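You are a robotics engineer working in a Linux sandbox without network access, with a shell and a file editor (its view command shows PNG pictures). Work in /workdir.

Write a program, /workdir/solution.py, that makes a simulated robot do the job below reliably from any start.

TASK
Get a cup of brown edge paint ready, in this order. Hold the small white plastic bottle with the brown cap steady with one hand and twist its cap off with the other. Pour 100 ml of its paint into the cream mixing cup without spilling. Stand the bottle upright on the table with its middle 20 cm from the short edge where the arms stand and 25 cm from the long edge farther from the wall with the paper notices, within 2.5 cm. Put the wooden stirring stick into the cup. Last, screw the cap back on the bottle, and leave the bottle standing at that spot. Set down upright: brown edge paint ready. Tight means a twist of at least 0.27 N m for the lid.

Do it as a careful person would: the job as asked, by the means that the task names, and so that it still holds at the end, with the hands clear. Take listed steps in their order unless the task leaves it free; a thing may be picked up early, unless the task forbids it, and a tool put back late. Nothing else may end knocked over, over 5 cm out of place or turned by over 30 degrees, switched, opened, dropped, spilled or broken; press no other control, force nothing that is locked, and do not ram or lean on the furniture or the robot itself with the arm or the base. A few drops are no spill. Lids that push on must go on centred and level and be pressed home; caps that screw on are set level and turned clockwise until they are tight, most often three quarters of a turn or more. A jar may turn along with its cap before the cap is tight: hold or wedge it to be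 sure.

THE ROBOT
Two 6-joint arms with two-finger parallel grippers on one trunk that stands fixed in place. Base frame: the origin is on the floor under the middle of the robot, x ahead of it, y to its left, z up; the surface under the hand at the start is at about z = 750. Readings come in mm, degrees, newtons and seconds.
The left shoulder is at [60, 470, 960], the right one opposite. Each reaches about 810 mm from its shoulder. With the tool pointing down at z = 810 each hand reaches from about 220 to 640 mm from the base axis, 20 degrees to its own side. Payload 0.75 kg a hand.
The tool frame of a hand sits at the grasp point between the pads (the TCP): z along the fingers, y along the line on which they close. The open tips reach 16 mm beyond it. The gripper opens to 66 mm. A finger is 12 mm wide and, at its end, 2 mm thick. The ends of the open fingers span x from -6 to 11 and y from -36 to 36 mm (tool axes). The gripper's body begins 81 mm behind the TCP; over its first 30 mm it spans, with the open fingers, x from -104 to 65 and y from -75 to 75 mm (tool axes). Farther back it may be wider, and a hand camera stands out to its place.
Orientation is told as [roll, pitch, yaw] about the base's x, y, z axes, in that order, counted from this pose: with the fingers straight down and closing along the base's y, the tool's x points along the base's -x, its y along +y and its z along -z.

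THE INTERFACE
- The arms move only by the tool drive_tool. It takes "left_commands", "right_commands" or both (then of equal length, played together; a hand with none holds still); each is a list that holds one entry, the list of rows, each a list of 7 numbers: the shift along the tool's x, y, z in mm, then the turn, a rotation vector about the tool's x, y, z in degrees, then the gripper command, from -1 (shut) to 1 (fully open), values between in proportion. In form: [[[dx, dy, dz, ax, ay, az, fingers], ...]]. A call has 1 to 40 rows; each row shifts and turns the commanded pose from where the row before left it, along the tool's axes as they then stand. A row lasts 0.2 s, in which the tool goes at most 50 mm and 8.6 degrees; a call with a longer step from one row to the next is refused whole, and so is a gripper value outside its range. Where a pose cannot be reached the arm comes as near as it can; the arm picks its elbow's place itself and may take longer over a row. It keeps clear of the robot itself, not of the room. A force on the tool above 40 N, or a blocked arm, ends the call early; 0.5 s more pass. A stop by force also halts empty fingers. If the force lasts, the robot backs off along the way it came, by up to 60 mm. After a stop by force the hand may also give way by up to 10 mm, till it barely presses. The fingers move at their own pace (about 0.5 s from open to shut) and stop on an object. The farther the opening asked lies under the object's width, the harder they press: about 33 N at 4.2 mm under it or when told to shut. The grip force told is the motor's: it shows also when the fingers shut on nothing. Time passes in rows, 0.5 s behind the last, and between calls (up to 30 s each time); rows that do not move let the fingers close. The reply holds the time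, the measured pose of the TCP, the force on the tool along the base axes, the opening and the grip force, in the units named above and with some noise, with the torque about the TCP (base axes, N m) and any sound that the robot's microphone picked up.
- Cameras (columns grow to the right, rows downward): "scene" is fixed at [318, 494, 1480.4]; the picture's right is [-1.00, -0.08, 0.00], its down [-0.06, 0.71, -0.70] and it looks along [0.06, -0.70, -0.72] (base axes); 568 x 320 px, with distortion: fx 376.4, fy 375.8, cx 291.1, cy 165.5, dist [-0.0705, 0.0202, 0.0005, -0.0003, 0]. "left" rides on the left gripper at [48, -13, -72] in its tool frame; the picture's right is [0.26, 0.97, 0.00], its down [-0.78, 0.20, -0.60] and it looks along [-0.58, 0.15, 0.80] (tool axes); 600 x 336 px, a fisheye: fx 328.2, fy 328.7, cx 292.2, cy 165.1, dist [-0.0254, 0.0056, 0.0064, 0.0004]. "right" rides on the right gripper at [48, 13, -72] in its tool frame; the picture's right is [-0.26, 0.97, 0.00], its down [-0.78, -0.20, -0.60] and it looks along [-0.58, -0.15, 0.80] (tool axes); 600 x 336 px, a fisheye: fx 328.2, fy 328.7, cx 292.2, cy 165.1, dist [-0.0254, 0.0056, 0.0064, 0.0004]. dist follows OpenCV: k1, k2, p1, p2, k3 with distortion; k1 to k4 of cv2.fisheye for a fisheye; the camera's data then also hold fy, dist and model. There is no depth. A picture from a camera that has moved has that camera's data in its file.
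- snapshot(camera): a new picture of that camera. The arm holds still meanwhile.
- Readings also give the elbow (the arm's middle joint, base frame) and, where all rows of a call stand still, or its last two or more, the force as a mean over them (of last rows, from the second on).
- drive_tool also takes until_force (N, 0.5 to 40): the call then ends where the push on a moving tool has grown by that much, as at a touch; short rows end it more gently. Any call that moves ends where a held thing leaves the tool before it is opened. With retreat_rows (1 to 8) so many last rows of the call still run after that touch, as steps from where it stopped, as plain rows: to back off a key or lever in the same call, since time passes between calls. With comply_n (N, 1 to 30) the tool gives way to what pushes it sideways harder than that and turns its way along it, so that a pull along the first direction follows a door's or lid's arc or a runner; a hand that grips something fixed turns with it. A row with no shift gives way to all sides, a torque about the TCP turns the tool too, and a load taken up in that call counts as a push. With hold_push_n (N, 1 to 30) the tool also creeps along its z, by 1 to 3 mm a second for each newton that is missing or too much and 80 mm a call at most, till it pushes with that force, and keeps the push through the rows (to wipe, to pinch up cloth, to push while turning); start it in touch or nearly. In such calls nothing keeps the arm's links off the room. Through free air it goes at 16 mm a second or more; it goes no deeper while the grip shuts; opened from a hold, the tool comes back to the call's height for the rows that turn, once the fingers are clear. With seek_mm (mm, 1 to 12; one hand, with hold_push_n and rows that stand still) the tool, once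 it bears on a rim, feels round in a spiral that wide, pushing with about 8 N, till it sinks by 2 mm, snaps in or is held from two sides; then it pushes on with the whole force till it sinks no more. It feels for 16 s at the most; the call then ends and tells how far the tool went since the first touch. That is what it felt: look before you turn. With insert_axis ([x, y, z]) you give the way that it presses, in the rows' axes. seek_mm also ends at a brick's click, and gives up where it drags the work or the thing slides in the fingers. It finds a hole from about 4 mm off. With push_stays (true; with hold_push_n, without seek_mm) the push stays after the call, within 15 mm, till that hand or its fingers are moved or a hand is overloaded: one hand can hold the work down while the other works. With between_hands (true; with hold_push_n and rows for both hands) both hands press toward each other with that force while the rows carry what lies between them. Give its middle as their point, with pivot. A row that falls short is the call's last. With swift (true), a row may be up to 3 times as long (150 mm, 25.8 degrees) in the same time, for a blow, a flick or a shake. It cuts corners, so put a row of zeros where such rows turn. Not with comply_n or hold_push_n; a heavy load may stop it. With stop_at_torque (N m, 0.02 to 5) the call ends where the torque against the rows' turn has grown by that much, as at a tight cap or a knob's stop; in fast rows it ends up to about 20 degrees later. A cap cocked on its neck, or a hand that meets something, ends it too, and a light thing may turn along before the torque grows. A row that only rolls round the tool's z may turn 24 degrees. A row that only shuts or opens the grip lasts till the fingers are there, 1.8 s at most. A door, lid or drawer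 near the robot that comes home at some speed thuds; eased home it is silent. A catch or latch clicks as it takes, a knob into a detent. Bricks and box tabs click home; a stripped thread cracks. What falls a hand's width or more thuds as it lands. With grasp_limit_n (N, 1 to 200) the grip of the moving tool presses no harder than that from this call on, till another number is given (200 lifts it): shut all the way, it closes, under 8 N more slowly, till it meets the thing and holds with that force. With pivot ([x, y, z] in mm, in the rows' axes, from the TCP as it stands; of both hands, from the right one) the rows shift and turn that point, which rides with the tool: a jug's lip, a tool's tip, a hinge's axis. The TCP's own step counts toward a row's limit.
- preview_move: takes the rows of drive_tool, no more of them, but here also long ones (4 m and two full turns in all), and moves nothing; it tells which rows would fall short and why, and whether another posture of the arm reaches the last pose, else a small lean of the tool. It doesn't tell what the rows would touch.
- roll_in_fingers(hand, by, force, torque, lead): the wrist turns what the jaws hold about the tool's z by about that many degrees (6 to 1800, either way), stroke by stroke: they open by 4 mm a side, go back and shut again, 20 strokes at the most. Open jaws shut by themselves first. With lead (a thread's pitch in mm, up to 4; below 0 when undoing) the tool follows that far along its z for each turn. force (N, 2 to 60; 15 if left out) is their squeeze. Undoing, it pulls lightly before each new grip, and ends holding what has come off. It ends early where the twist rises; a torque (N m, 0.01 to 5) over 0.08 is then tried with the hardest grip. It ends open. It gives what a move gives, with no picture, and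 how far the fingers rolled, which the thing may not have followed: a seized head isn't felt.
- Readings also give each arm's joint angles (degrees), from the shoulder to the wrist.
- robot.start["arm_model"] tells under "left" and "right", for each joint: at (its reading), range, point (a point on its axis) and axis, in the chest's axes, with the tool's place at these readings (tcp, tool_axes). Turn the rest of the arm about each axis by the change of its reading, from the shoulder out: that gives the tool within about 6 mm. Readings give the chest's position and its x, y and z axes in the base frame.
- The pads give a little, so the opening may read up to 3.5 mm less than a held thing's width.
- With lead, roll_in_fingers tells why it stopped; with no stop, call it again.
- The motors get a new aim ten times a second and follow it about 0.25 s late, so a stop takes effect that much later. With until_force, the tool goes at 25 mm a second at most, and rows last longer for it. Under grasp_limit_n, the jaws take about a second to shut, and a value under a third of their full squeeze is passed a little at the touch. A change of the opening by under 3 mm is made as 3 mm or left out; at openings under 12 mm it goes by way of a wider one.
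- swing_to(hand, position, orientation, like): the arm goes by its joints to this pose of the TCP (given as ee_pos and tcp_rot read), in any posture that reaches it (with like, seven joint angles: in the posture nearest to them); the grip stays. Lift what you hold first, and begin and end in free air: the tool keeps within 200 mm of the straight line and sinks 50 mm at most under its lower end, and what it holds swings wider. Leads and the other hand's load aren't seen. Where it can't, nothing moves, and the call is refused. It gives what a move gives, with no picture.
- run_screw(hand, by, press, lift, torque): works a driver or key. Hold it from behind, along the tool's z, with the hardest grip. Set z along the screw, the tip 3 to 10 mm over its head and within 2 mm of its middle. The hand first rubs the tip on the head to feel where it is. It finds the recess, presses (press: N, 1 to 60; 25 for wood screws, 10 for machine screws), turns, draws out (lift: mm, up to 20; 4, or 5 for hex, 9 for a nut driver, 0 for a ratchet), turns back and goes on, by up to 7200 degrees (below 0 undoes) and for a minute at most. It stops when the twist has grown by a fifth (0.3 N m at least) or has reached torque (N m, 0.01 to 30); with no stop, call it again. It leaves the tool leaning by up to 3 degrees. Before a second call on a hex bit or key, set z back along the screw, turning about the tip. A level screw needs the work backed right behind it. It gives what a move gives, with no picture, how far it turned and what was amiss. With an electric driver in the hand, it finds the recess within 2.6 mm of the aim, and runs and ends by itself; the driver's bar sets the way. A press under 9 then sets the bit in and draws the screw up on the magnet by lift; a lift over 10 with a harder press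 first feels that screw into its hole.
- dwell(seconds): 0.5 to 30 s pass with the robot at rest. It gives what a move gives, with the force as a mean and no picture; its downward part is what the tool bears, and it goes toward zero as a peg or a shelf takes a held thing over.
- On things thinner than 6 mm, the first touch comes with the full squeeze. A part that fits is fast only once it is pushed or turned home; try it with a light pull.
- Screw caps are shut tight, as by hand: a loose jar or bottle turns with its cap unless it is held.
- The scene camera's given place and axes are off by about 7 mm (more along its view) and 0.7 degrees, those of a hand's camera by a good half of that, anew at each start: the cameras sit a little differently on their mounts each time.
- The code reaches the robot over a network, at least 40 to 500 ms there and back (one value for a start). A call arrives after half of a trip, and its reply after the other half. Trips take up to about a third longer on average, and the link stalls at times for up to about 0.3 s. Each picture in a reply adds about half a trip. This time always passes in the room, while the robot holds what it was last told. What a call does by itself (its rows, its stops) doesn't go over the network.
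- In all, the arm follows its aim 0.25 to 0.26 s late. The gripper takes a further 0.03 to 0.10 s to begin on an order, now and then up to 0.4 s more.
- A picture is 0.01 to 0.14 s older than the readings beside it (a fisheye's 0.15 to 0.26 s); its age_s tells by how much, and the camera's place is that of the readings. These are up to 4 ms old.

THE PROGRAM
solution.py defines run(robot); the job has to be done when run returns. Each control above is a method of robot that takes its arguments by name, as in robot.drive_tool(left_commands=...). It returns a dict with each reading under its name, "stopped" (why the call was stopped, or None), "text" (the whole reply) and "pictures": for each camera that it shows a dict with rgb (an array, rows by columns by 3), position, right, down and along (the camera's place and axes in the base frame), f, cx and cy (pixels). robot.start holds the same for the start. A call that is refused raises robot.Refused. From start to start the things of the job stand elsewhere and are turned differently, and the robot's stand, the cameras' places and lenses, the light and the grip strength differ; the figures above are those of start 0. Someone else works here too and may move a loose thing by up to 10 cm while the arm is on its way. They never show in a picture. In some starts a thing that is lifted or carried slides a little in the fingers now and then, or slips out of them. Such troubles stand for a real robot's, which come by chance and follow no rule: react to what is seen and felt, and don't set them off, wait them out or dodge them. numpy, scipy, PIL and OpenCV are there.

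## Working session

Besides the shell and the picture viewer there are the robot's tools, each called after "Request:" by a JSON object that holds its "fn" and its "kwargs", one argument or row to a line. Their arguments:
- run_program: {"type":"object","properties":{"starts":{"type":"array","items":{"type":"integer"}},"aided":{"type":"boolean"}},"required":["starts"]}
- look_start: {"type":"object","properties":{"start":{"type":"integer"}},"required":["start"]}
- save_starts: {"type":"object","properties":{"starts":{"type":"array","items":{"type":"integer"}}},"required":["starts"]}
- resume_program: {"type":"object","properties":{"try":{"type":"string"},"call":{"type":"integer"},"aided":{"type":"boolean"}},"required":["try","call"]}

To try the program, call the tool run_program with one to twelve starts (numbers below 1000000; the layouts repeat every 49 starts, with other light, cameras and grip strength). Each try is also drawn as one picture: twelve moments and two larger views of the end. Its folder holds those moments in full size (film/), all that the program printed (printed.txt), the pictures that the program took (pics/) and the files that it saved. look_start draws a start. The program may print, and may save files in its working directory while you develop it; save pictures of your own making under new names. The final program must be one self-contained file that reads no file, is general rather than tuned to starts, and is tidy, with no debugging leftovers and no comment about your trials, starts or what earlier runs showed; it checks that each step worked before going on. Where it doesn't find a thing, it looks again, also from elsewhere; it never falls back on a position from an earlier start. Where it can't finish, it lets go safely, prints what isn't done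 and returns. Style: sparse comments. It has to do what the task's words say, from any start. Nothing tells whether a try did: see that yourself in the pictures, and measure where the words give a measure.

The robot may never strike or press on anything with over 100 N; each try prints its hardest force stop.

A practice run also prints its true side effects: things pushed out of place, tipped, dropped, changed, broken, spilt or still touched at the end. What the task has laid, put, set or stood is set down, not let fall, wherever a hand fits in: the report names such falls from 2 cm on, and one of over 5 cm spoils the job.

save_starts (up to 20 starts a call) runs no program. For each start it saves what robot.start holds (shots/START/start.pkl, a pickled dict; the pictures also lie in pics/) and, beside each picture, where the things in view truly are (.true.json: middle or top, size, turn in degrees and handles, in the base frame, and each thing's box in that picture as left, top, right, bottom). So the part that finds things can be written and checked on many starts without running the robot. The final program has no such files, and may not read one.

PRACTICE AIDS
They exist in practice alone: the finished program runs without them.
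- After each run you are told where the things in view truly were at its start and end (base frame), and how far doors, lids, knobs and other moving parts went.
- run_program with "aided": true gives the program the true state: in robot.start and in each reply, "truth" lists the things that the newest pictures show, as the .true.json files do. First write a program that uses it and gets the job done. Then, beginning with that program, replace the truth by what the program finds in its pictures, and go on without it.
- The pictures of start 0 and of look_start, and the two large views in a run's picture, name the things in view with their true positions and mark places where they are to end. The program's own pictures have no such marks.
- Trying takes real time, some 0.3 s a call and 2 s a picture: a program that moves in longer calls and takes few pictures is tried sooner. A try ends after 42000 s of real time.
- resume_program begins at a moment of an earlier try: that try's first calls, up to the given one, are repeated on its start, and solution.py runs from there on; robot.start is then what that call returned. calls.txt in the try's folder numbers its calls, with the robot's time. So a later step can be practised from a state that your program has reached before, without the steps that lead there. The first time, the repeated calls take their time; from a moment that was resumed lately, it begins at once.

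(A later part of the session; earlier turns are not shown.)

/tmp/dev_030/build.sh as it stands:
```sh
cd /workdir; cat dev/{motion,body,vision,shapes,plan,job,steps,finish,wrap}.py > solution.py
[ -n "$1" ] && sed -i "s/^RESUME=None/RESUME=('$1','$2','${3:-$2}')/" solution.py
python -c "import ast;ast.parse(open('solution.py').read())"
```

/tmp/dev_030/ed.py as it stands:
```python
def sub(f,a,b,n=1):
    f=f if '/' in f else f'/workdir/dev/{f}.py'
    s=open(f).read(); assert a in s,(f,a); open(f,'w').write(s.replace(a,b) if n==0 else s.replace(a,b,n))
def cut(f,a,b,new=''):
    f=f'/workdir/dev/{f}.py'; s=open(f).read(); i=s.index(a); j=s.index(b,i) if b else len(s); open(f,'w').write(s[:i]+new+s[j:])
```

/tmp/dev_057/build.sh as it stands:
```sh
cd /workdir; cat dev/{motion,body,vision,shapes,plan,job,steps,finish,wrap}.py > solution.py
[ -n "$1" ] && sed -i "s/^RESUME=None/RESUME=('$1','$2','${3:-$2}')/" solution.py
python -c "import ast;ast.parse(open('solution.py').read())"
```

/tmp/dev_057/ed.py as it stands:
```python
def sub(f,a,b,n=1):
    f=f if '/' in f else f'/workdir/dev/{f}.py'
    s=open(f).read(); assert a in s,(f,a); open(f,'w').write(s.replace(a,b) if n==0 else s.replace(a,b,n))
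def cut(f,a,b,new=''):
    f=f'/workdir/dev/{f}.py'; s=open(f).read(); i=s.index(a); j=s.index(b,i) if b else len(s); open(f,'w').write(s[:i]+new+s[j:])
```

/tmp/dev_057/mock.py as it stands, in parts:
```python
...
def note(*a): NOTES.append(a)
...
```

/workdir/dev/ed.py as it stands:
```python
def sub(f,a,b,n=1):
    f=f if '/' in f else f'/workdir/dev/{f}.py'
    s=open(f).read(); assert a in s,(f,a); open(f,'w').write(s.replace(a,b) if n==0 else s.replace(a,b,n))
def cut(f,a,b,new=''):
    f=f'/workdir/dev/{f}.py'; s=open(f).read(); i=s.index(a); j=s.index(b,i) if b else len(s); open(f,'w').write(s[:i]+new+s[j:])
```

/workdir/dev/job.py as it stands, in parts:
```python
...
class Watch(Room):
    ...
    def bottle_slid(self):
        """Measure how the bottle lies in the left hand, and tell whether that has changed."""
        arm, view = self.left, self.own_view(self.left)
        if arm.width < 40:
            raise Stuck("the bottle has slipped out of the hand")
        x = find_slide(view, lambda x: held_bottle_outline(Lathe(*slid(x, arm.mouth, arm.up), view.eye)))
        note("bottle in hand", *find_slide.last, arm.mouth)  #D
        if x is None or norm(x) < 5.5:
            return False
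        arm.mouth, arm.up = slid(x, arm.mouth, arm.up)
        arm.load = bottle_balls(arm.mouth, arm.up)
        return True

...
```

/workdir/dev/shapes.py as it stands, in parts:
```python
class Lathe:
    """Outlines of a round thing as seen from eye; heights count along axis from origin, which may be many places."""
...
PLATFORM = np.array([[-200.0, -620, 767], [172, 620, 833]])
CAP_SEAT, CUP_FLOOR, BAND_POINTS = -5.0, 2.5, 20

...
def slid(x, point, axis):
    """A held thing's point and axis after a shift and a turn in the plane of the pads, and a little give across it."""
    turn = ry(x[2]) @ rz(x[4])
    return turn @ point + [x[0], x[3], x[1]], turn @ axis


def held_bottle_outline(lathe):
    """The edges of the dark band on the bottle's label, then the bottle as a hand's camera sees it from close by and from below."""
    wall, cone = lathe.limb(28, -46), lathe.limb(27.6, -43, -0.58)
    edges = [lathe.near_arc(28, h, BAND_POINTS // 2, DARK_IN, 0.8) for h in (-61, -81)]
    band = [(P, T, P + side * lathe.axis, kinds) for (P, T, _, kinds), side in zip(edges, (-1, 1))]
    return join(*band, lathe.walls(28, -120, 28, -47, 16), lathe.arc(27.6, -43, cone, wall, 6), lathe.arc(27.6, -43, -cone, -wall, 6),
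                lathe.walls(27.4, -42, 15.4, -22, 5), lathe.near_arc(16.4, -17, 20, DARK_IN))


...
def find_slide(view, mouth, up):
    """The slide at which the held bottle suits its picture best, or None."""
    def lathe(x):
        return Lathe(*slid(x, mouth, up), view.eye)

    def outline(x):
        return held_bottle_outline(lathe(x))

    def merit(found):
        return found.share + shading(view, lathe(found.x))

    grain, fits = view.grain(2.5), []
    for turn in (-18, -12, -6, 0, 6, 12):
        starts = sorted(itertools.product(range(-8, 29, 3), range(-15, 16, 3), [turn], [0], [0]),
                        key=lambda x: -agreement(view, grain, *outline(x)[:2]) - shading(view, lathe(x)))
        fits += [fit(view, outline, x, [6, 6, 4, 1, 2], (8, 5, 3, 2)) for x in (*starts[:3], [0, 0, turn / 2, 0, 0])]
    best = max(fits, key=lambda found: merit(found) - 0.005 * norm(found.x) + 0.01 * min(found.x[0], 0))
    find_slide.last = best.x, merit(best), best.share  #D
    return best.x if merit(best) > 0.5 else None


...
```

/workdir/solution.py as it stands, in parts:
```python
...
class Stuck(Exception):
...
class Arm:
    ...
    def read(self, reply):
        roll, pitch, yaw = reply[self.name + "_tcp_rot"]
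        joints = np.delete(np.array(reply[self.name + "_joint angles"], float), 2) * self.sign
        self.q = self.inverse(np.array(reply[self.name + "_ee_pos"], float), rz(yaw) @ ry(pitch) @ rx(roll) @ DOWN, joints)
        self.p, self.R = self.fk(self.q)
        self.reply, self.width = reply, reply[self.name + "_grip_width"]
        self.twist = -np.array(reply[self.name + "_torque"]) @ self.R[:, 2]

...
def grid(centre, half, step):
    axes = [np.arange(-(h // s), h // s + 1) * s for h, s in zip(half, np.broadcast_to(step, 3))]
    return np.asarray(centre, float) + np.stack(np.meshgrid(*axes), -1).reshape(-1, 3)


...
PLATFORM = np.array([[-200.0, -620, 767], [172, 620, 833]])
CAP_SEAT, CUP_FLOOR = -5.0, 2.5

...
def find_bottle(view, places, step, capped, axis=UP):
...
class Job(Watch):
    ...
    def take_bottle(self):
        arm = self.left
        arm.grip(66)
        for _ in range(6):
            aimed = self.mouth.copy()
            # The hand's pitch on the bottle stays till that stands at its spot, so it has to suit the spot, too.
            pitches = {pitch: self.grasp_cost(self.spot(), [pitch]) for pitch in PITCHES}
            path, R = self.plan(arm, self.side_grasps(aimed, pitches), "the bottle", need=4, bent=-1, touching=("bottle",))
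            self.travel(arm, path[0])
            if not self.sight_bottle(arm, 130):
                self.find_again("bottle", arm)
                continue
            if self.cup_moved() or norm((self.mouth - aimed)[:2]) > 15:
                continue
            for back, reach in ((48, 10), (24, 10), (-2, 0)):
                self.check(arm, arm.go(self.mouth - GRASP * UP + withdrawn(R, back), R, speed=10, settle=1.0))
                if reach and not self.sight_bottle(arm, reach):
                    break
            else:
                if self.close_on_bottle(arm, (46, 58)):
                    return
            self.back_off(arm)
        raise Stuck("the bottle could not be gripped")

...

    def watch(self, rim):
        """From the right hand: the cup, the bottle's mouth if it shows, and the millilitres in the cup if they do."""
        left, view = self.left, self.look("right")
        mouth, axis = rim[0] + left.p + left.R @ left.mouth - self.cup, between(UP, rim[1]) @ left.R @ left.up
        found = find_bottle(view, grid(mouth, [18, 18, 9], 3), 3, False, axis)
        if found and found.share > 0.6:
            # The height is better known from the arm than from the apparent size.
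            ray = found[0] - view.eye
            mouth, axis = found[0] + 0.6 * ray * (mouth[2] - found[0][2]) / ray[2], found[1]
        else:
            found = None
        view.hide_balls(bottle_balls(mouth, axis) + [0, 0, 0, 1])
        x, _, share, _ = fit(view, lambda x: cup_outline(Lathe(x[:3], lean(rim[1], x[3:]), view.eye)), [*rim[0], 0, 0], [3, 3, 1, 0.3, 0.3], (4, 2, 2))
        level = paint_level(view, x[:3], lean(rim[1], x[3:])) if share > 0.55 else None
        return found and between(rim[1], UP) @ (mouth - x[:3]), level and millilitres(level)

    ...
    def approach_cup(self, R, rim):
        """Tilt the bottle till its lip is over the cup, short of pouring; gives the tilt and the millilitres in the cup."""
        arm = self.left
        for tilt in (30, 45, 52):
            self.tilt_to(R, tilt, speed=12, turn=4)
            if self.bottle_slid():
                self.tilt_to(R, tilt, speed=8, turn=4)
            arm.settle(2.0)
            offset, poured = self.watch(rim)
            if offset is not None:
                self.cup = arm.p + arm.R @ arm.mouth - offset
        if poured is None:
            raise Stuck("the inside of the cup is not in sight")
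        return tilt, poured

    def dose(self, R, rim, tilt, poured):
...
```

View /workdir/view/a.png

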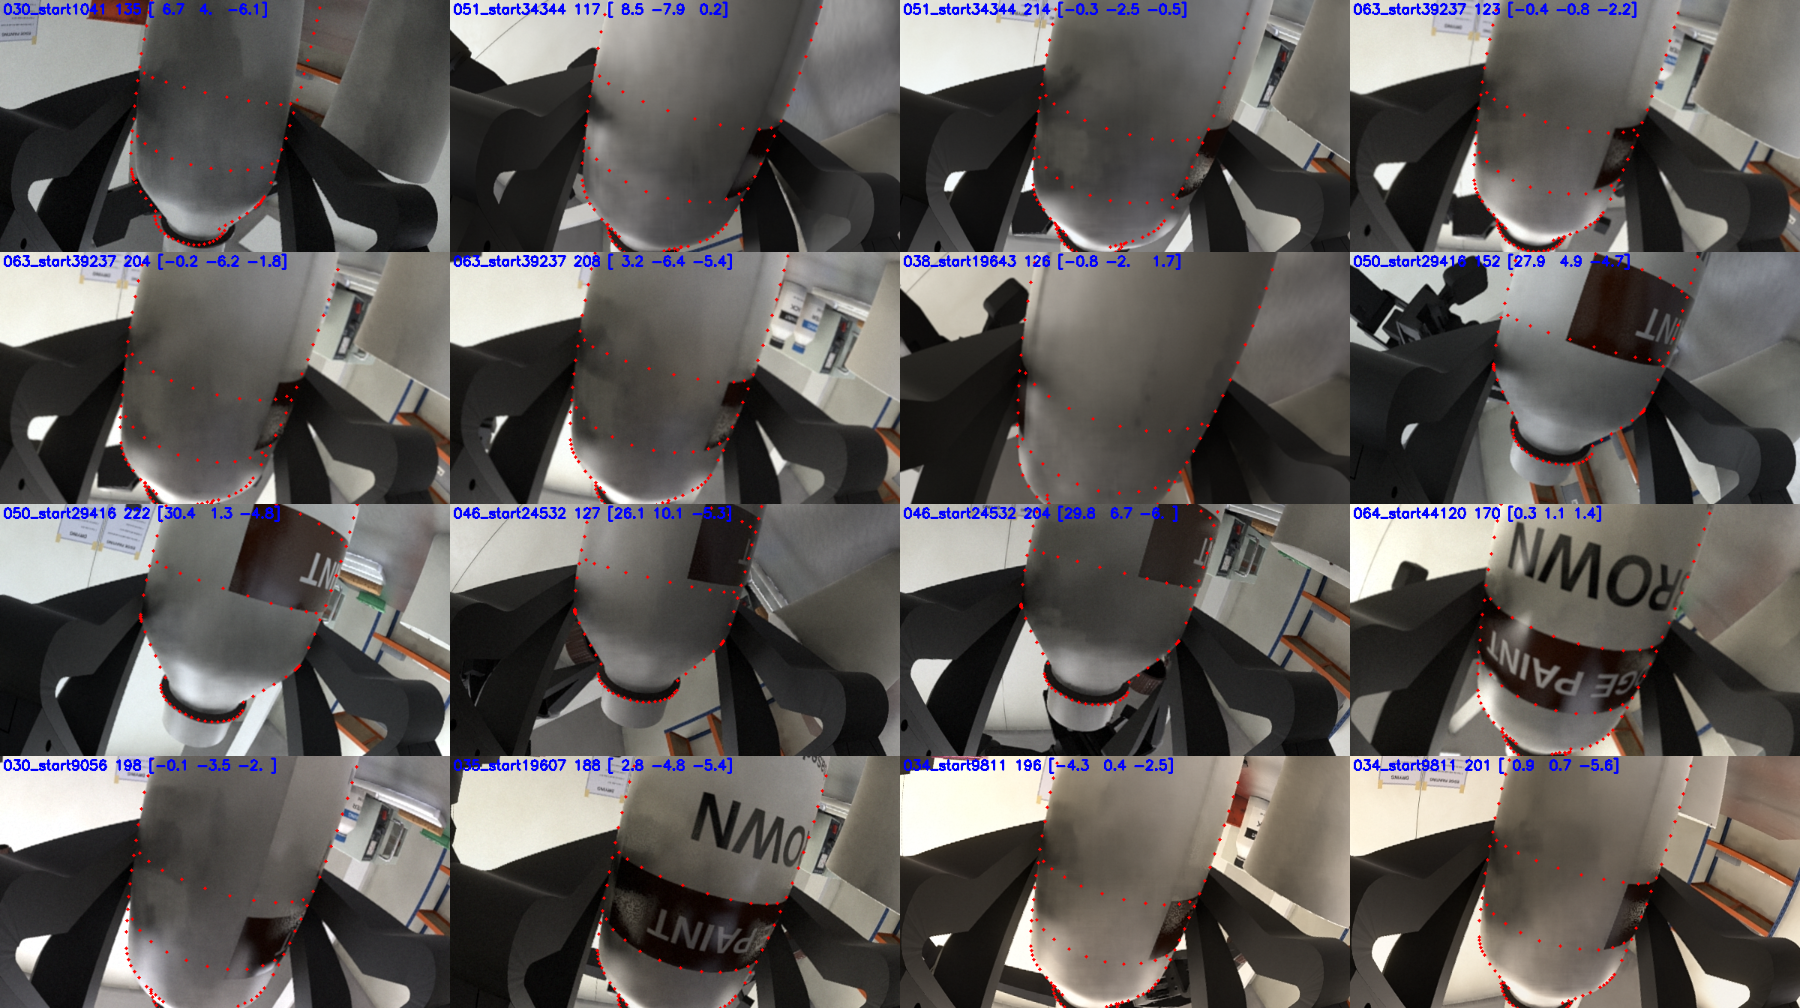

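```bash
cd /workdir; python - <<'EOF'
import sys; sys.path.insert(0,'dev')
from ed import *
sub('job',"x = find_slide(view, lambda x: held_bottle_outline(Lathe(*slid(x, arm.mouth, arm.up), view.eye)))","x = find_slide(view, arm.mouth, arm.up)")
sub('shapes',"CAP_SEAT, CUP_FLOOR, BAND_POINTS = -5.0, 2.5, 20","CAP_SEAT, CUP_FLOOR = -5.0, 2.5")
sub('shapes',"BAND_POINTS // 2","10")
sub('shapes',"merit(best) > 0.5 else","merit(best) > 0.55 else")
EOF
for f in runs/0[3-6]*/notes.txt; do echo -n "$(echo $f | cut -d/ -f2): "; grep " watch " $f | head -3 | sed -E 's/.*\] ([0-9.]+) (None|[0-9.]+) .*/\2/' | tr '\n' ' '; grep "cup from lip" $f | sed 's/.*lip//' | tr '\n' ' '; echo; done | tail -32; sed -n 330,384p dev/steps.py
```

```text
034_start9805: None None 0.67  [ 1.24 -3.41  2.61] 
034_start9806: None 0.71 0.77  [ 5.02 -1.15  2.37]  [ 1.78 -0.91  1.08] 
034_start9808: 0.75 0.87 0.83  [ 0.04 -1.86  3.04]  [ 0.47 -1.54  2.13]  [ 0.78 -0.26  0.98] 
034_start9809: 0.65 0.75 0.8  [-0.73 -1.73  0.38]  [ 1.76 -0.3   1.66]  [ 1.29 -1.1   0.93] 
034_start9810: 0.86 0.87 0.82  [-1.5  -3.42  1.61]  [0.89 0.04 0.44]  [-0.78 -0.14  0.5 ] 
034_start9811: 0.7 0.79 0.81  [ 1.18 -1.75  3.25]  [ 3.18 -1.5   1.11]  [ 1.   -0.33  0.45] 
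034_start9814: None 0.61 0.7  [ 2.67 -1.39  1.2 ]  [ 1.38 -0.42  0.96] 
034_start9816: None 0.63 0.8  [-0.15 -1.21  0.03]  [0.18 0.71 0.14] 
034_start9818: 0.65 0.82 0.84  [ 0.75 -2.46  0.42]  [ 1.57 -0.52  1.04]  [ 0.57 -0.4   0.87] 
034_start9822: None None 0.66  [ 3.98 -2.71  2.11] 
036_start19601: 0.89 0.91 0.86  [-1.04 -2.75  1.17]  [ 0.42 -0.13  0.58]  [-0.37  0.03 -0.04] 
036_start19626: None 0.6 0.68  [ 5.04 -2.3   0.91]  [ 0.22 -0.66  0.35] 
036_start19627: 0.65 0.77 0.77  [ 1.3  -1.58  1.29]  [ 0.92 -0.18  1.39]  [-0.26 -0.62  0.39] 
036_start19629: 0.67 0.62 0.81  [ 2.36 -2.88  1.79]  [ 1.72 -0.72  1.15]  [-0.21 -0.04 -0.08] 
037_start19601: 
039_start19632: 
045_start19632: 
049_start24513: None None 0.77  [ 1.75 -3.35  1.09] 
049_start24515: 0.62 None 0.73  [-1.02 -1.39  2.88]  [ 3.08 -2.05  0.2 ] 
049_start24536: 0.66 0.61 0.69  [ 0.57 -3.22  1.56]  [ 2.36 -0.14  1.62]  [2.64 0.59 1.19] 
049_start24548: 0.84 0.83 0.84  [ 3.45 -4.63  0.61]  [-0.6  -0.53 -0.55]  [0.21 0.22 0.33] 
052_start34324: 0.79 0.83 0.85  [ 0.38 -2.02  2.98]  [2.94 0.21 1.78]  [ 0.88 -0.77  1.  ] 
056_start24536: None 0.62 0.71  [ 5.99 -5.73  1.53]  [ 1.27 -0.74  0.69] 
056_start34324: None 0.68 0.68  [ 0.67 -1.46  2.45]  [ 0.26 -1.43  1.91] 
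056_start4925: None 0.69 0.7  [ 1.07 -1.25  1.71]  [ 1.45 -0.58  1.24] 
056_start9814: None 0.62 0.69  [ 1.08 -0.75  1.98]  [ 1.86 -0.14  1.14] 
060_start39220: 
061_start39202: 0.79 0.87 0.89  [ 0.84 -3.71  3.88]  [ 1.73 -0.86  2.56]  [ 1.12 -1.61  1.92] 
061_start39208: 0.94 0.9 0.88  [ 1.43 -2.74  2.42]  [ 1.52 -2.06  1.65]  [-0.43 -0.49  0.  ] 
061_start39220: 0.89 0.84 0.85  [ 0.92 -3.47  2.31]  [ 0.72 -1.74  1.31]  [ 0.07 -0.28  0.24] 
061_start39223: 0.88 0.88 0.92  [ 1.1  -2.22  3.23]  [ 2.43 -1.95  1.77]  [ 0.23 -0.51  0.86] 
062_start39208: 
            if not self.sight_bottle(arm, 10):
                raise Stuck("the bottle does not look open")

    def pour_pose(self, R, tilt, high):
        """The left hand's pose with the bottle, upright at R, tilted to the hand's left and its lip so high over the cup."""
        ahead = unit(R[:, 2] * [1, 1, 0])
        out, turn = np.cross(UP, ahead), rot(-tilt * ahead)
        lip = self.cup + np.interp(tilt, [0, 30, 45, 55, 70], [-85, -55, -32, -12, 2]) * out - 6 * ahead + high * UP
        return lip - 13 * turn @ out - turn @ R @ self.left.mouth, turn @ R

    def pour_heights(self, R):
        """For each tilt, the lowest height of the lip at which bottle and hand stay clear of the cup."""
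        balls, heights = np.vstack([hand_balls(self.left.width, 1), self.left.load]), []
        for tilt in TILTS:
            high, margin = np.interp(tilt, [0, 60, 90], [90, 40, 16]), np.interp(tilt, [45, 62], [15, 9])
            while post_gap(placed(balls, *self.pour_pose(R, tilt, high)), self.cup, 35) < margin:
                high += 2
            heights.append(high)
        return np.maximum.accumulate(heights[::-1])[::-1]

    def plan_pour(self):
        """The way to the cup, the pose for pouring, and a posture from which the right hand sees the paint rise."""
        left, right = self.left, self.right
        level, ways, mask = self.upright(left), [], self.field(right)
        heights = self.pour_heights(level)
        for turn in range(-100, 101, 5):
            R = rz(turn) @ level
            poses = [self.pour_pose(R, *at) for at in zip(TILTS, heights)]
            carries = [(*carry, None) for carry in self.carries(left, poses[0][0] + R @ left.mouth, turn)]
            carry = self.rank(left, carries, start=left.goal, touching=("arm", "table"))
            pour = carry and self.rank(left, [(0.05 * abs(turn), poses, None)], start=carry[1][-1], touching=("arm", "table", "cup"))
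            if pour:
                ways.append((carry[0] + pour[0], carry[1], pour[1], R))
        best = None
        for cost, carry, pour, R in sorted(ways, key=lambda way: way[0])[::2]:
            if best and best[0] < cost + 55:
                break
            sweep = np.vstack([left.balls(q) for q in carry[::3] + pour[::2]])
            watch = self.rank(right, self.pour_views(mask, pour), need=18, other=sweep)
            if watch and (not best or cost + watch[0] < best[0]):
                best = cost + watch[0], carry, R, watch[1][0]
                note("pour way", heights.round(), round(cost), round(watch[0]), round(self.last_gap), watch[2], pour[-4].round(), watch[1][0].round())  #D
        if not best:
            raise Stuck("there is no way to pour and watch")
        return best[1:]

    def pour_views(self, mask, pour):
        """Poses from which the right hand sees lip, rim and paint past the left hand; after a setback, from a new side."""
        left, right = self.left, self.right
        (p, R), hands = left.fk(pour[-4]), [left.balls(q) for q in (pour[-4], pour[-2], pour[5], (pour[3] + pour[4]) / 2)]
        for azimuth, (distance, rise) in itertools.product(range(165, 360, 15), ((210, 59), (250, 59), (300, 58), (340, 52), (400, 50))):
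            eye = self.cup + distance * rz(azimuth) @ ry(-rise)[:, 0]
            cup = Lathe(self.cup, UP, eye)
            line, rim = cup.arc(30, -47, 1.9, 4.4, 15)[0], cup_outline(cup)[0][::3]
            neck = bottle_outline(Lathe(p + R @ left.mouth, R @ left.up, eye), False)[0][:50:3]
```

```bash
cd /workdir; cat dev/wrap.py; grep -n "def \|setbacks" dev/finish.py; sed -n '/def recover/,$p' dev/finish.py | head -120
```

```text
import pickle,glob,traceback,time
np.set_printoptions(precision=2,suppress=True,linewidth=200)
RESUME=None
class Log:
    def __init__(s,robot,n=0):
        s.r=robot; s.Refused=robot.Refused; s.start=robot.start; s.n=n; s.log={}; s.clock=0; s.truth={}; s.keep('start',{},robot.start)
    def keep(s,name,k,o):
        s.log[s.n]=(name,k,{**o,'pictures':{c:{a:b for a,b in p.items() if a!='rgb'} for c,p in o.get('pictures',{}).items()}})
        s.clock=o.get('clock',s.clock)
        for t in o.get('truth',[]): s.truth[t['name']]=t
    def __getattr__(s,name):
        def g(**k):
            s.n+=1; o=getattr(s.r,name)(**k); s.keep(name,k,o)
            if o.get('stopped'): note('STOPPED',name,o['stopped'])
            if o.get('sound'): note('SOUND',o['sound'])
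            if name=='snapshot' and o.get('truth'):
                NOTES.append('      '+k['camera']+' truth '+' '.join(f"{t['name'].split()[-1]}{[round(v) for v in t['centre']]}/{round(t.get('tilt',0))}" for t in o['truth'] if t['name'] in('brown paint bottle','lid','mixing cup','stirring stick')))
            return o
        return g
NOTES=[]; LOG=None; MARKS={}
def note(*a): NOTES.append(f'#{LOG.n} {LOG.clock:.0f}s '+' '.join(str(round(float(x),2)) if isinstance(x,(float,np.floating)) else str(x) for x in a).replace('array',''))
def state(j): return pickle.dumps(({k:(v.__dict__ if k=='known' else v) for k,v in j.__dict__.items() if k not in('robot','left','right','arms')},[{k:v for k,v in a.__dict__.items() if k not in('robot','other','reply')} for a in(j.left,j.right)],LOG.n))
_init,_attempt,_run=Job.__init__,Job.attempt,run
def init(job,robot):
    if not RESUME: return _init(job,robot)
    d,arms,LOG.n=pickle.loads(pickle.load(open(f'/workdir/runs/{RESUME[0]}/marks.pkl','rb'))[RESUME[1]])
    job.cap=None; job.cup_shifted=np.zeros(3); job.__dict__.update(d); job.known=Estimate(); job.known.__dict__.update(d['known']); job.robot=LOG; job.left,job.right=Arm.__new__(Arm),Arm.__new__(Arm); job.arms=dict(left=job.left,right=job.right)
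    for a,o,s in zip((job.left,job.right),(job.right,job.left),arms): a.__dict__.update(s); a.robot=LOG; a.other=o; a.reply={'clock':0,'stopped':None}
    pics=pickle.load(open(f'/workdir/runs/{RESUME[0]}/log.pkl','rb'))[0][2]['pictures']
    LOG.start={**robot.start,'pictures':{c:{**p,'rgb':np.zeros((320,568,3) if c=='scene' else (336,600,3),np.uint8)} for c,p in pics.items()}}
def attempt(job,step):
    name=step.__name__
    if RESUME and not MARKS and name!=RESUME[-1]: return True
    MARKS[name]=state(job); note('=====',name); print(name,LOG.n,end='; ')
    return _attempt(job,step)
Job.__init__,Job.attempt=init,attempt
def run(robot):
    global LOG
    LOG=Log(robot); t0=time.process_time()
    try: _run(LOG)
    finally:
        note('cpu',time.process_time()-t0)
        pickle.dump(LOG.log,open('log.pkl','wb')); pickle.dump(MARKS,open('marks.pkl','wb')); open('notes.txt','w').write('\n'.join(NOTES)+'\n')
2:    def stick_grasps(self, stick):
8:    def stick_grasp(self, arm, stick):
11:    def rakes(self, takers):
25:    def rake(self, arm, path, draw):
35:    def sight_stick(self, arm, reach):
42:    def pinch_stick(self, arm, path, way):
70:    def lay_down(self, arm, cost=lambda p, R: 0):
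85:    def lay_cap_aside(self):
88:        def crowding(p, _):
94:    def fetch_stick(self):
98:        def awkward(p, R):
110:    def take_stick(self):
126:    def insertions(self):
137:    def over_cup(self):
153:    def dip_stick(self):
169:    def sight_handle(self, view):
177:    def put_stick_in(self):
189:    def pinch_cap(self):
210:    def take_cap(self):
225:    def held_cap(self):
232:    def cap_askew(self):
240:    def cap_opening(self):
243:    def cap_offset(self):
247:    def cap_pose(self, R, axis, tilt, aside, high, along=0):
252:    def hooks(self):
258:    def seat_cap(self, way):
273:    def centre_on_cap(self):
290:    def tighten(self):
317:    def screw_cap(self):
346:    def leave(self):
360:    def recover(self):
397:    def attempt(self, step):
398:        for self.setbacks in range(4):
400:                if self.setbacks:
409:    def give_up(self):
420:def run(robot):
    def recover(self):
        """See what the hands still hold, and draw them back unless that is the lifted bottle."""
        left, right, lost = self.left, self.right, []
        at_mouth = self.mouth is not None and norm(right.p - self.mouth) < 40
        for arm in (right, left):
            arm.relax()
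            if arm.width < (28 if arm.holds in ("cap", "thread") else 6):
                lost.append(arm.holds)
                arm.holds, arm.load = None, NOTHING
        if right.holds == "bottle":
            self.press_down(right, 3, 150)
            self.bottle_put(right.p + right.R @ right.mouth)
            self.let_go(right)
        if right.holds == "thread" and not (left.holds and self.pull_cap()):
            self.capped = True
            self.let_go(right)
        for arm in (right, left):
            if arm.holds == "bottle":
                continue
            if not arm.holds and arm.fingers < -0.9:
                arm.grip(min(66, arm.width + 20))
            if platform_gap(arm.balls()) < 25:
                arm.go(arm.p + [25, 0, 12], least=0, speed=6, free=False)
            if arm.holds and arm.p[2] < TABLE + 220:
                arm.go(arm.p + 110 * UP, least=0, speed=10, free=False)
            elif arm.p[2] < TABLE + 220:
                self.back_off(arm, 60)
            self.park(arm)
            if not arm.holds:
                arm.grip(66)
        if "bottle" in lost:
            self.seek("bottle", left)
        if "cap" in lost or "thread" in lost:
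            self.capped = not self.scan(self.spot_cap, right) and at_mouth
        if left.holds == "bottle" and not self.bottle_lifted():
            self.set_down(self.mouth)

    def attempt(self, step):
        for self.setbacks in range(4):
            try:
                if self.setbacks:
                    self.recover()
                step()
                return True
            except Exception as trouble:
                print(f"{step.__name__}: {trouble}")
                note("TROUBLE", traceback.format_exc()[-700:])  #D
        return False

    def give_up(self):
        with contextlib.suppress(Stuck):
            self.recover()
        if self.left.holds == "bottle":
            self.set_down(self.work_spot() if self.bottle_lifted() and self.hindrance(self.cup) > 150 else self.spot())
        for arm in self.arms.values():
            if arm.holds:
                self.lay_down(arm)
            self.park(arm)


def run(robot):
    job = Job(robot)
    steps = {job.survey: "find the bottle, the cup and the spot", job.make_room: "clear the way to the spot",
             job.uncap: "twist the cap off", job.pour: "pour 100 ml into the cup", job.stand_bottle: "stand the bottle at its spot",
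             job.put_stick_in: "put the stick into the cup", job.screw_cap: "screw the cap back on", job.leave: "leave the bottle at its spot"}
    undone = list(itertools.dropwhile(job.attempt, steps))
    if undone:
        job.attempt(job.give_up)
    for fault in job.faults + [steps[step] for step in undone]:
        print("Not done:", fault)
    if not undone and not job.faults:
        print(f"Brown edge paint ready: {job.poured:.0f} ml in the cup, the cap turned to {job.tightness:.2f} N m, "
              f"the bottle {job.off_spot():.0f} mm from its spot.")
```

```bash
cd /workdir; python - <<'EOF'
import sys; sys.path.insert(0,'dev')
from ed import *
sub('steps',"    def watch(self, rim):","    def watch(self, rim, reaches=(18,)):")
sub('steps','''        found = find_bottle(view, grid(mouth, [18, 18, 9], 3), 3, False, axis)
        if found and found.share > 0.6:
            # The height is better known from the arm than from the apparent size.
            ray = found[0] - view.eye
            mouth, axis = found[0] + 0.6 * ray * (mouth[2] - found[0][2]) / ray[2], found[1]
        else:
            found = None
''','''        sightings = (find_bottle(view, grid(mouth, [reach, reach, reach / 2], 3), 3, False, axis) for reach in reaches)
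        found = next((found for found in sightings if found and found.share > 0.6), None)
        if found:
            # The height is better known from the arm than from the apparent size.
            ray = found[0] - view.eye
            mouth, axis = found[0] + 0.6 * ray * (mouth[2] - found[0][2]) / ray[2], found[1]
''')
sub('steps','''        arm = self.left
        for tilt in (30, 45, 52):
''','''        arm, aimed = self.left, False
        for tilt in (30, 45, 52):
''')
sub('steps','''            offset, poured = self.watch(rim)
            if offset is not None:
                note("cup from lip", arm.p + arm.R @ arm.mouth - offset - self.cup)  #D
                self.cup = arm.p + arm.R @ arm.mouth - offset
        if poured is None:
            raise Stuck("the inside of the cup is not in sight")
''','''            offset, poured = self.watch(rim, (18, 36) if tilt > 50 else (18,))
            if offset is not None:
                note("cup from lip", arm.p + arm.R @ arm.mouth - offset - self.cup)  #D
                self.cup, aimed = arm.p + arm.R @ arm.mouth - offset, True
        if not aimed:
            raise Stuck("the bottle's mouth is not in sight")
        if poured is None:
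            raise Stuck("the inside of the cup is not in sight")
''')
EOF
grep -n "watch" dev/mock.py; bash dev/build.sh; python -c "import ast;ast.parse(open('solution.py').read())"
```

```text
(no output)
```

Request:
{"fn": "run_program", "kwargs": {
  "starts": [44120,29416,24532,19602],
  "aided": true
}}

```text
start 44120: the program ran to its end; ended at 298 s after 188 calls; force stops 0; side effects: brown bottle tipped; brown bottle is still touched; brown bottle/cap is still touched; picture: runs/065_start44120/film.png
truly, at the start (base frame, mm): brown paint bottle middle [565.0, -102.0, 824.0], turned -149.0 degrees; mixing cup middle [570.0, 101.0, 795.0], turned 57.0 degrees; steel table top [880.0, -170.0, 750.0], turned -90.0 degrees; stirring stick middle [299.0, -2.0, 752.0], turned 38.0 degrees; lid middle [565.0, -102.0, 893.0], turned -149.0 degrees; pink box roller middle [308.0, -474.0, 794.0], turned to 0.0 degrees (shut 0.0, open 360.0); edge paint box middle [310.0, -444.0, 788.0], turned -95.0 degrees; round bamboo stand middle [324.0, -448.0, 759.0], turned -90.0 degrees; pink paint box flap middle [314.0, -402.0, 807.0], turned to -0.0 degrees (shut 0.0, open 115.0); leather tab middle [449.0, -174.0, 751.0], turned -45.0 degrees
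truly, at the end (base frame, mm): brown paint bottle middle [478.0, -84.0, 816.0], turned -152.0 degrees; mixing cup middle [570.0, 101.0, 795.0], turned 57.0 degrees; steel table top [880.0, -170.0, 750.0], turned -90.0 degrees; stirring stick middle [299.0, -2.0, 752.0], turned 38.0 degrees; lid middle [224.0, -519.0, 994.0], turned -128.0 degrees; leather tab middle [449.0, -174.0, 751.0], turned -45.0 degrees; leather tab middle [469.0, -208.0, 758.0], turned 1.0 degrees; leather tab middle [476.0, -203.0, 753.0], turned 3.0 degrees; leather tab middle [466.0, -218.0, 756.0], turned -33.0 degrees; leather tab middle [512.0, -206.0, 752.0], turned 7.0 degrees; leather tab middle [511.0, -210.0, 756.0], turned 33.0 degrees; leather tab middle [485.0, -214.0, 751.0], turned -13.0 degrees; leather tab middle [432.0, -220.0, 754.0], turned 33.0 degrees; leather tab middle [522.0, -210.0, 758.0], turned -68.0 degrees; leather tab middle [495.0, -220.0, 758.0], turned -39.0 degrees; leather tab middle [458.0, -221.0, 752.0], turned 15.0 degrees
truly, parts that move: pink box roller turns from 0 (shut) to 360 (open) degrees: 0 at the start, 0 to 0 on the way, 0 at the end; pink paint box flap turns from 0 (shut) to 115 (open) degrees: -0 at the start, -0 to -0 on the way, -0 at the end
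survey 0; make_room 28; uncap 28; pour 121; pour: the bottle has slipped out of the hand
pour: the bottle has slipped out of the hand
pour: the bottle has slipped out of the hand
pour: the bottle has slipped out of the hand
give_up 159; give_up: the bottle has slipped out of the hand
give_up: the bottle has slipped out of the hand
give_up: the bottle has slipped out of the hand
give_up: the bottle has slipped out of the hand
Not done: pour 100 ml into the cup
Not done: stand the bottle at its spot
Not done: put the stick into the cup
Not done: screw the cap back on
Not done: leave the bottle at its spot

start 29416: the program ran to its end; ended at 1979 s after 1283 calls; force stops 0; side effects: none; picture: runs/065_start29416/film.png
truly, at the start (base frame, mm): brown paint bottle middle [512.0, -105.0, 824.0], turned 172.0 degrees; mixing cup middle [583.0, -4.0, 795.0], turned -179.0 degrees; steel table top [830.0, -220.0, 750.0], turned -90.0 degrees; stirring stick middle [323.0, 89.0, 752.0], turned -82.0 degrees; lid middle [512.0, -105.0, 893.0], turned 172.0 degrees; leather tab middle [399.0, -224.0, 751.0], turned -45.0 degrees; leather tab middle [339.0, -272.0, 751.0], turned -40.0 degrees; leather tab middle [382.0, -270.0, 754.0], turned 33.0 degrees; leather tab middle [419.0, -258.0, 758.0], turned 1.0 degrees; leather tab middle [370.0, -275.0, 752.0], turned 75.0 degrees; leather tab middle [347.0, -286.0, 753.0], turned -79.0 degrees; leather tab middle [416.0, -268.0, 756.0], turned -33.0 degrees; leather tab middle [409.0, -277.0, 757.0], turned 5.0 degrees; leather tab middle [426.0, -253.0, 753.0], turned 3.0 degrees; leather tab middle [246.0, -286.0, 751.0], turned -66.0 degrees; leather tab middle [365.0, -298.0, 751.0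], turned -96.0 degrees
truly, at the end (base frame, mm): brown paint bottle middle [420.0, -81.0, 824.0], turned 146.0 degrees; mixing cup middle [583.0, -2.0, 795.0], turned -179.0 degrees; steel table top [830.0, -220.0, 750.0], turned -90.0 degrees; stirring stick middle [600.0, -5.0, 819.0], turned 169.0 degrees; pink paint box flap middle [264.0, -452.0, 807.0], turned to -0.0 degrees (shut 0.0, open 115.0); edge paint box middle [260.0, -494.0, 788.0], turned -95.0 degrees; pink box roller middle [258.0, -524.0, 794.0], turned to 0.0 degrees (shut 0.0, open 360.0); round bamboo stand middle [274.0, -498.0, 759.0], turned -90.0 degrees; leather tab middle [240.0, -368.0, 751.0], turned -58.0 degrees; leather tab middle [325.0, -418.0, 755.0], turned -63.0 degrees; leather tab middle [319.0, -396.0, 754.0], turned -45.0 degrees; leather tab middle [321.0, -375.0, 760.0], turned -30.0 degrees; leather tab middle [343.0, -399.0, 759.0], turned -43.0 degrees; leather tab middle [344.0, -436.0, 755.0], turned -35.0 degrees; leather tab middle [332.0, -376.0, 758.0], turned 3.0 degrees; leather tab middle [323.0, -382.0, 753.0], turned -13.0 degrees
truly, parts that move: pink paint box flap turns from 0 (shut) to 115 (open) degrees: -0 at the start, -0 to -0 on the way, -0 at the end; pink box roller turns from 0 (shut) to 360 (open) degrees: 0 at the start, 0 to 0 on the way, 0 at the end
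survey 0; make_room 28; uncap 28; pour 260; stand_bottle 353; put_stick_in 467; screw_cap 505; screw_cap: the right hand was stopped: stopped in row 18 (right hand): the held thing left the tool; the commanded pose is now the measured one
screw_cap: the cap could not be picked up
screw_cap: the cap could not be picked up
screw_cap: the cap could not be picked up
give_up 1274; Not done: screw the cap back on
Not done: leave the bottle at its spot

start 24532: the program ran to its end; ended at 453 s after 284 calls; force stops 0; side effects: none; picture: runs/065_start24532/film.png
truly, at the start (base frame, mm): brown paint bottle middle [353.0, -64.0, 824.0], turned 108.0 degrees; mixing cup middle [519.0, -4.0, 795.0], turned 6.0 degrees; steel table top [830.0, -220.0, 750.0], turned -90.0 degrees; stirring stick middle [245.0, 24.0, 752.0], turned 46.0 degrees; lid middle [353.0, -64.0, 893.0], turned 108.0 degrees; leather tab middle [339.0, -272.0, 751.0], turned -40.0 degrees; leather tab middle [399.0, -224.0, 751.0], turned -45.0 degrees; leather tab middle [382.0, -270.0, 754.0], turned 33.0 degrees; leather tab middle [347.0, -286.0, 753.0], turned -79.0 degrees; leather tab middle [370.0, -275.0, 752.0], turned 75.0 degrees; leather tab middle [419.0, -258.0, 758.0], turned 1.0 degrees; leather tab middle [246.0, -286.0, 751.0], turned -66.0 degrees; leather tab middle [270.0, -297.0, 751.0], turned -68.0 degrees; leather tab middle [416.0, -268.0, 756.0], turned -33.0 degrees; leather tab middle [409.0, -277.0, 757.0], turned 5.0 degrees; leather tab middle [365.0, -298.0, 751.0], turned -96.0 degrees
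truly, at the end (base frame, mm): brown paint bottle middle [405.0, -90.0, 824.0], turned 111.0 degrees; mixing cup middle [519.0, -4.0, 795.0], turned 6.0 degrees; stirring stick middle [536.0, -6.0, 819.0], turned -7.0 degrees; pink paint box flap middle [264.0, -452.0, 807.0], turned to -0.0 degrees (shut 0.0, open 115.0); edge paint box middle [260.0, -494.0, 788.0], turned -95.0 degrees; pink box roller middle [258.0, -524.0, 794.0], turned to 0.0 degrees (shut 0.0, open 360.0); round bamboo stand middle [274.0, -498.0, 759.0], turned -90.0 degrees; leather tab middle [240.0, -368.0, 751.0], turned -58.0 degrees; leather tab middle [325.0, -418.0, 755.0], turned -63.0 degrees; leather tab middle [319.0, -396.0, 754.0], turned -45.0 degrees; leather tab middle [321.0, -375.0, 760.0], turned -30.0 degrees; leather tab middle [343.0, -399.0, 759.0], turned -43.0 degrees; leather tab middle [344.0, -436.0, 755.0], turned -35.0 degrees; leather tab middle [332.0, -376.0, 758.0], turned 3.0 degrees; leather tab middle [323.0, -382.0, 753.0], turned -13.0 degrees; leather tab middle [334.0, -406.0, 752.0], turned 20.0 degrees
truly, parts that move: pink paint box flap turns from 0 (shut) to 115 (open) degrees: -0 at the start, -0 to -0 on the way, -0 at the end; pink box roller turns from 0 (shut) to 360 (open) degrees: 0 at the start, 0 to 0 on the way, 0 at the end
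survey 0; make_room 32; uncap 32; pour 83; stand_bottle 160; put_stick_in 171; screw_cap 209; [260] leave 270; Brown edge paint ready: 99 ml in the cup, the cap turned to 0.47 N m, the bottle 3 mm from its spot.

start 19602: the program ran to its end; ended at 450 s after 307 calls; force stops 0; side effects: none; picture: runs/065_start19602/film.png
truly, at the start (base frame, mm): brown paint bottle middle [449.0, -83.0, 824.0], turned -132.0 degrees; mixing cup middle [411.0, 148.0, 795.0], turned -147.0 degrees; steel table top [830.0, -170.0, 750.0], turned -90.0 degrees; stirring stick middle [254.0, 102.0, 752.0], turned -39.0 degrees; lid middle [449.0, -83.0, 893.0], turned -132.0 degrees; leather tab middle [399.0, -174.0, 751.0], turned -45.0 degrees; leather tab middle [419.0, -208.0, 758.0], turned 1.0 degrees; leather tab middle [382.0, -220.0, 754.0], turned 33.0 degrees; leather tab middle [339.0, -222.0, 751.0], turned -40.0 degrees; leather tab middle [370.0, -225.0, 752.0], turned 75.0 degrees; leather tab middle [416.0, -218.0, 756.0], turned -33.0 degrees; leather tab middle [426.0, -203.0, 753.0], turned 3.0 degrees; leather tab middle [409.0, -227.0, 757.0], turned 5.0 degrees; leather tab middle [347.0, -236.0, 753.0], turned -79.0 degrees; leather tab middle [408.0, -221.0, 752.0], turned 15.0 degrees; leather tab middle [445.0, -220.0, 758.0], turned -39.0 degrees
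truly, at the end (base frame, mm): brown paint bottle middle [401.0, -37.0, 824.0], turned -134.0 degrees; mixing cup middle [411.0, 148.0, 795.0], turned -147.0 degrees; stirring stick middle [421.0, 161.0, 819.0], turned 50.0 degrees; pink paint box flap middle [264.0, -402.0, 807.0], turned to -0.0 degrees (shut 0.0, open 115.0); pink box roller middle [258.0, -474.0, 794.0], turned to 0.0 degrees (shut 0.0, open 360.0); edge paint box middle [260.0, -444.0, 788.0], turned -95.0 degrees; round bamboo stand middle [274.0, -448.0, 759.0], turned -90.0 degrees; leather tab middle [325.0, -368.0, 755.0], turned -63.0 degrees; leather tab middle [240.0, -318.0, 751.0], turned -58.0 degrees; leather tab middle [344.0, -386.0, 755.0], turned -35.0 degrees; leather tab middle [360.0, -394.0, 761.0], turned 11.0 degrees; leather tab middle [319.0, -346.0, 754.0], turned -45.0 degrees; leather tab middle [339.0, -373.0, 752.0], turned 10.0 degrees; leather tab middle [321.0, -325.0, 760.0], turned -30.0 degrees; leather tab middle [334.0, -356.0, 752.0], turned 20.0 degrees; leather tab middle [343.0, -349.0, 759.0], turned -43.0 degrees
truly, parts that move: pink paint box flap turns from 0 (shut) to 115 (open) degrees: -0 at the start, -0 to -0 on the way, -0 at the end; pink box roller turns from 0 (shut) to 360 (open) degrees: 0 at the start, 0 to 0 on the way, 0 at the end
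survey 0; make_room 36; uncap 36; pour 107; stand_bottle 185; put_stick_in 197; screw_cap 237; [261] leave 292; Brown edge paint ready: 100 ml in the cup, the cap turned to 0.49 N m, the bottle 2 mm from its spot.
```

```bash
cd /workdir; cut -c1-260 runs/065_start44120/notes.txt | sed -n '/===== pour/,$p' | grep -v "^ *File\|^    [a-z~^]" | head -60; ls runs/065_start44120/pics/*.png | xargs -n1 basename | sed 's/.png//; s/_left/L/; s/_right/R/; s/_scene/S/' | tr '\n' ' '
```

```text
#121 182s ===== pour
      scene truth bottle[457, -112, 824]/0 cup[570, 101, 795]/0 stick[299, -2, 752]/0 lid[457, -112, 957]/1
#122 182s pour way [90. 78. 65. 62. 62. 44. 40. 34. 27. 20. 16. 16.] 25 47 40 None [-38.  45. 102.  22. -60. -96.] [ 28.  45.  39.  24.  55. 132.]
      right truth bottle[457, -112, 824]/0 cup[570, 101, 795]/0 stick[299, -2, 752]/0 lid[634, -85, 1021]/48
#126 193s learn right cup True [-3.2  3.4 -3.3  1.   0.2] 3.6
#126 193s rim (([567.54, 104.47, 843.01]), ([ 0.31, -1.  ]), ([565.9, 107.4, 840. ]), np.float64(0.9390243902439024))
      left truth bottle[494, 32, 826]/6 cup[570, 101, 795]/0 stick[299, -2, 752]/0 lid[634, -86, 1021]/48
#128 197s bottle in hand [25.33 -1.08  5.19  0.28 -1.74] 0.62 0.52 [-70.69   0.19 -13.42]
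      left truth bottle[484, 19, 825]/28 cup[570, 101, 795]/0 stick[299, -2, 752]/0 lid[634, -86, 1020]/48
#131 205s TROUBLE Traceback (most recent call last):
                   ~~~~~~~~~~~~~~~~~^^^^^^^^
       ~~~~~~~~~~~~~~~~^^
<run_path>.Stuck: the bottle has slipped out of the hand

      scene truth bottle[491, 28, 825]/2 cup[570, 101, 795]/0 stick[299, -2, 752]/0 lid[221, -517, 1000]/9
#135 212s learn scene cup True [-1.5 -2.1 -0.   0.2 -0.2] 0.2
#135 212s pour way [90. 78. 65. 54. 54. 48. 46. 42. 37. 30. 26. 16.] 11 27 39 None [ -32.   44.  101.   36.  -61. -102.] [ 38.  49.  51.  25.  29. 112.]
      right truth bottle[492, 29, 824]/1 cup[570, 101, 795]/0 stick[299, -2, 752]/0 lid[607, 11, 941]/56
#138 221s learn right cup True [-0.4  1.3 -2.1  1.   0.2] 2.6
#138 221s rim (([565.83, 106.05, 841.63]), ([ 0.18, -0.91]), ([565.69, 107.15, 840.  ]), np.float64(0.9390243902439024))
      left truth bottle[491, 37, 826]/5 cup[570, 101, 795]/0 stick[299, -2, 752]/0 lid[607, 11, 940]/56
#140 223s TROUBLE Traceback (most recent call last):
    R, rim = self.bring_to_cup()
             ~~~~~~~~~~~~~~~~~^^
<run_path>.Stuck: the bottle has slipped out of the hand

      scene truth bottle[491, 37, 826]/6 cup[570, 101, 795]/0 stick[299, -2, 752]/0 lid[223, -517, 993]/8
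#145 234s learn scene cup True [-1.4 -1.7 -0.   0.1 -0.2] 0.2
#145 234s pour way [90. 78. 65. 52. 52. 48. 46. 42. 35. 30. 24. 16.] 1 24 40 None [ -26.   47.   94.   59.  -68. -115.] [ 35.  37.  58.  14.  35. 131.]
      right truth bottle[491, 38, 826]/5 cup[570, 101, 795]/0 stick[299, -2, 752]/0 lid[601, -48, 1006]/54
#148 241s learn right cup True [-0.7  1.7 -0.   0.9  0.3] 2.1
#148 241s rim (([566.11, 105.75, 840.15]), ([ 0.28, -0.87]), ([565.62, 107.07, 840.  ]), np.float64(0.8902439024390244))
      left truth bottle[484, 53, 827]/16 cup[570, 101, 795]/0 stick[299, -2, 752]/0 lid[601, -48, 1005]/54
#150 244s TROUBLE Traceback (most recent call last):
    R, rim = self.bring_to_cup()
             ~~~~~~~~~~~~~~~~~^^
<run_path>.Stuck: the bottle has slipped out of the hand

      scene truth bottle[484, 53, 827]/16 cup[570, 101, 795]/0 stick[299, -2, 752]/0 lid[223, -517, 994]/8
#154 250s learn scene cup True [-0.7 -1.6 -0.   0.1 -0.1] 0.1
#154 250s pour way [90. 78. 65. 52. 52. 48. 46. 42. 35. 30. 24. 16.] -7 25 40 None [ -20.   54.   77.   83.  -81. -131.] [ 42.  35.  70.  19.  21. 114.]
      right truth bottle[484, 54, 827]/16 cup[570, 101, 795]/0 stick[299, -2, 752]/0 lid[550, 6, 975]/58
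#157 259s learn right cup True [ 0.6  1.2 -1.6  0.6 -0.4] 1.1
#157 259s rim (([564.88, 105.89, 841.4 ]), ([-0.32, -0.59]), ([565.46, 106.92, 840.  ]), np.float64(0.92))
      left truth bottle[481, 76, 823]/35 cup[570, 101, 795]/0 stick[299, -2, 752]/0 lid[550, 6, 975]/58
#159 262s TROUBLE Traceback (most recent call last):
    R, rim = self.bring_to_cup()
             ~~~~~~~~~~~~~~~~~^^
<run_path>.Stuck: the bottle has slipped out of the hand

#159 262s ===== give_up
#162 272s plan carry the bottle 22 gap 28 [-45.  50.  89.  41. -54. -21.]
      left truth bottle[471, -75, 823]/36 cup[570, 101, 795]/0 stick[299, -2, 752]/0 lid[222, -517, 993]/7
#164 275s TROUBLE ent call last):
<run_path>.Stuck: the bottle has slipped out of the hand

#170 280s plan carry the bottle 4 gap 40 [-50.  48.  94.  19. -52.  -7.]
      left truth bottle[473, -87, 814]/54 cup[570, 101, 795]/0 stick[299, -2, 752]/0 lid[223, -518, 993]/7
#172 283s TROUBLE ent call last):
<run_path>.Stuck: the bottle has slipped out of the hand
000L 000R 000S 001S 002S 008L 011L 013L 016L 018L 021L 025R 028R 030R 033R 036S 037S 041R 048R 058R 066R 082R 090L 091S 099L 102L 110R 118R 124R 135R 144R 145S 150R 152L 154L 160S 163R 166L 171S 174R 176L 181S 184R 186L 192L 201L 209L 218L 
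```

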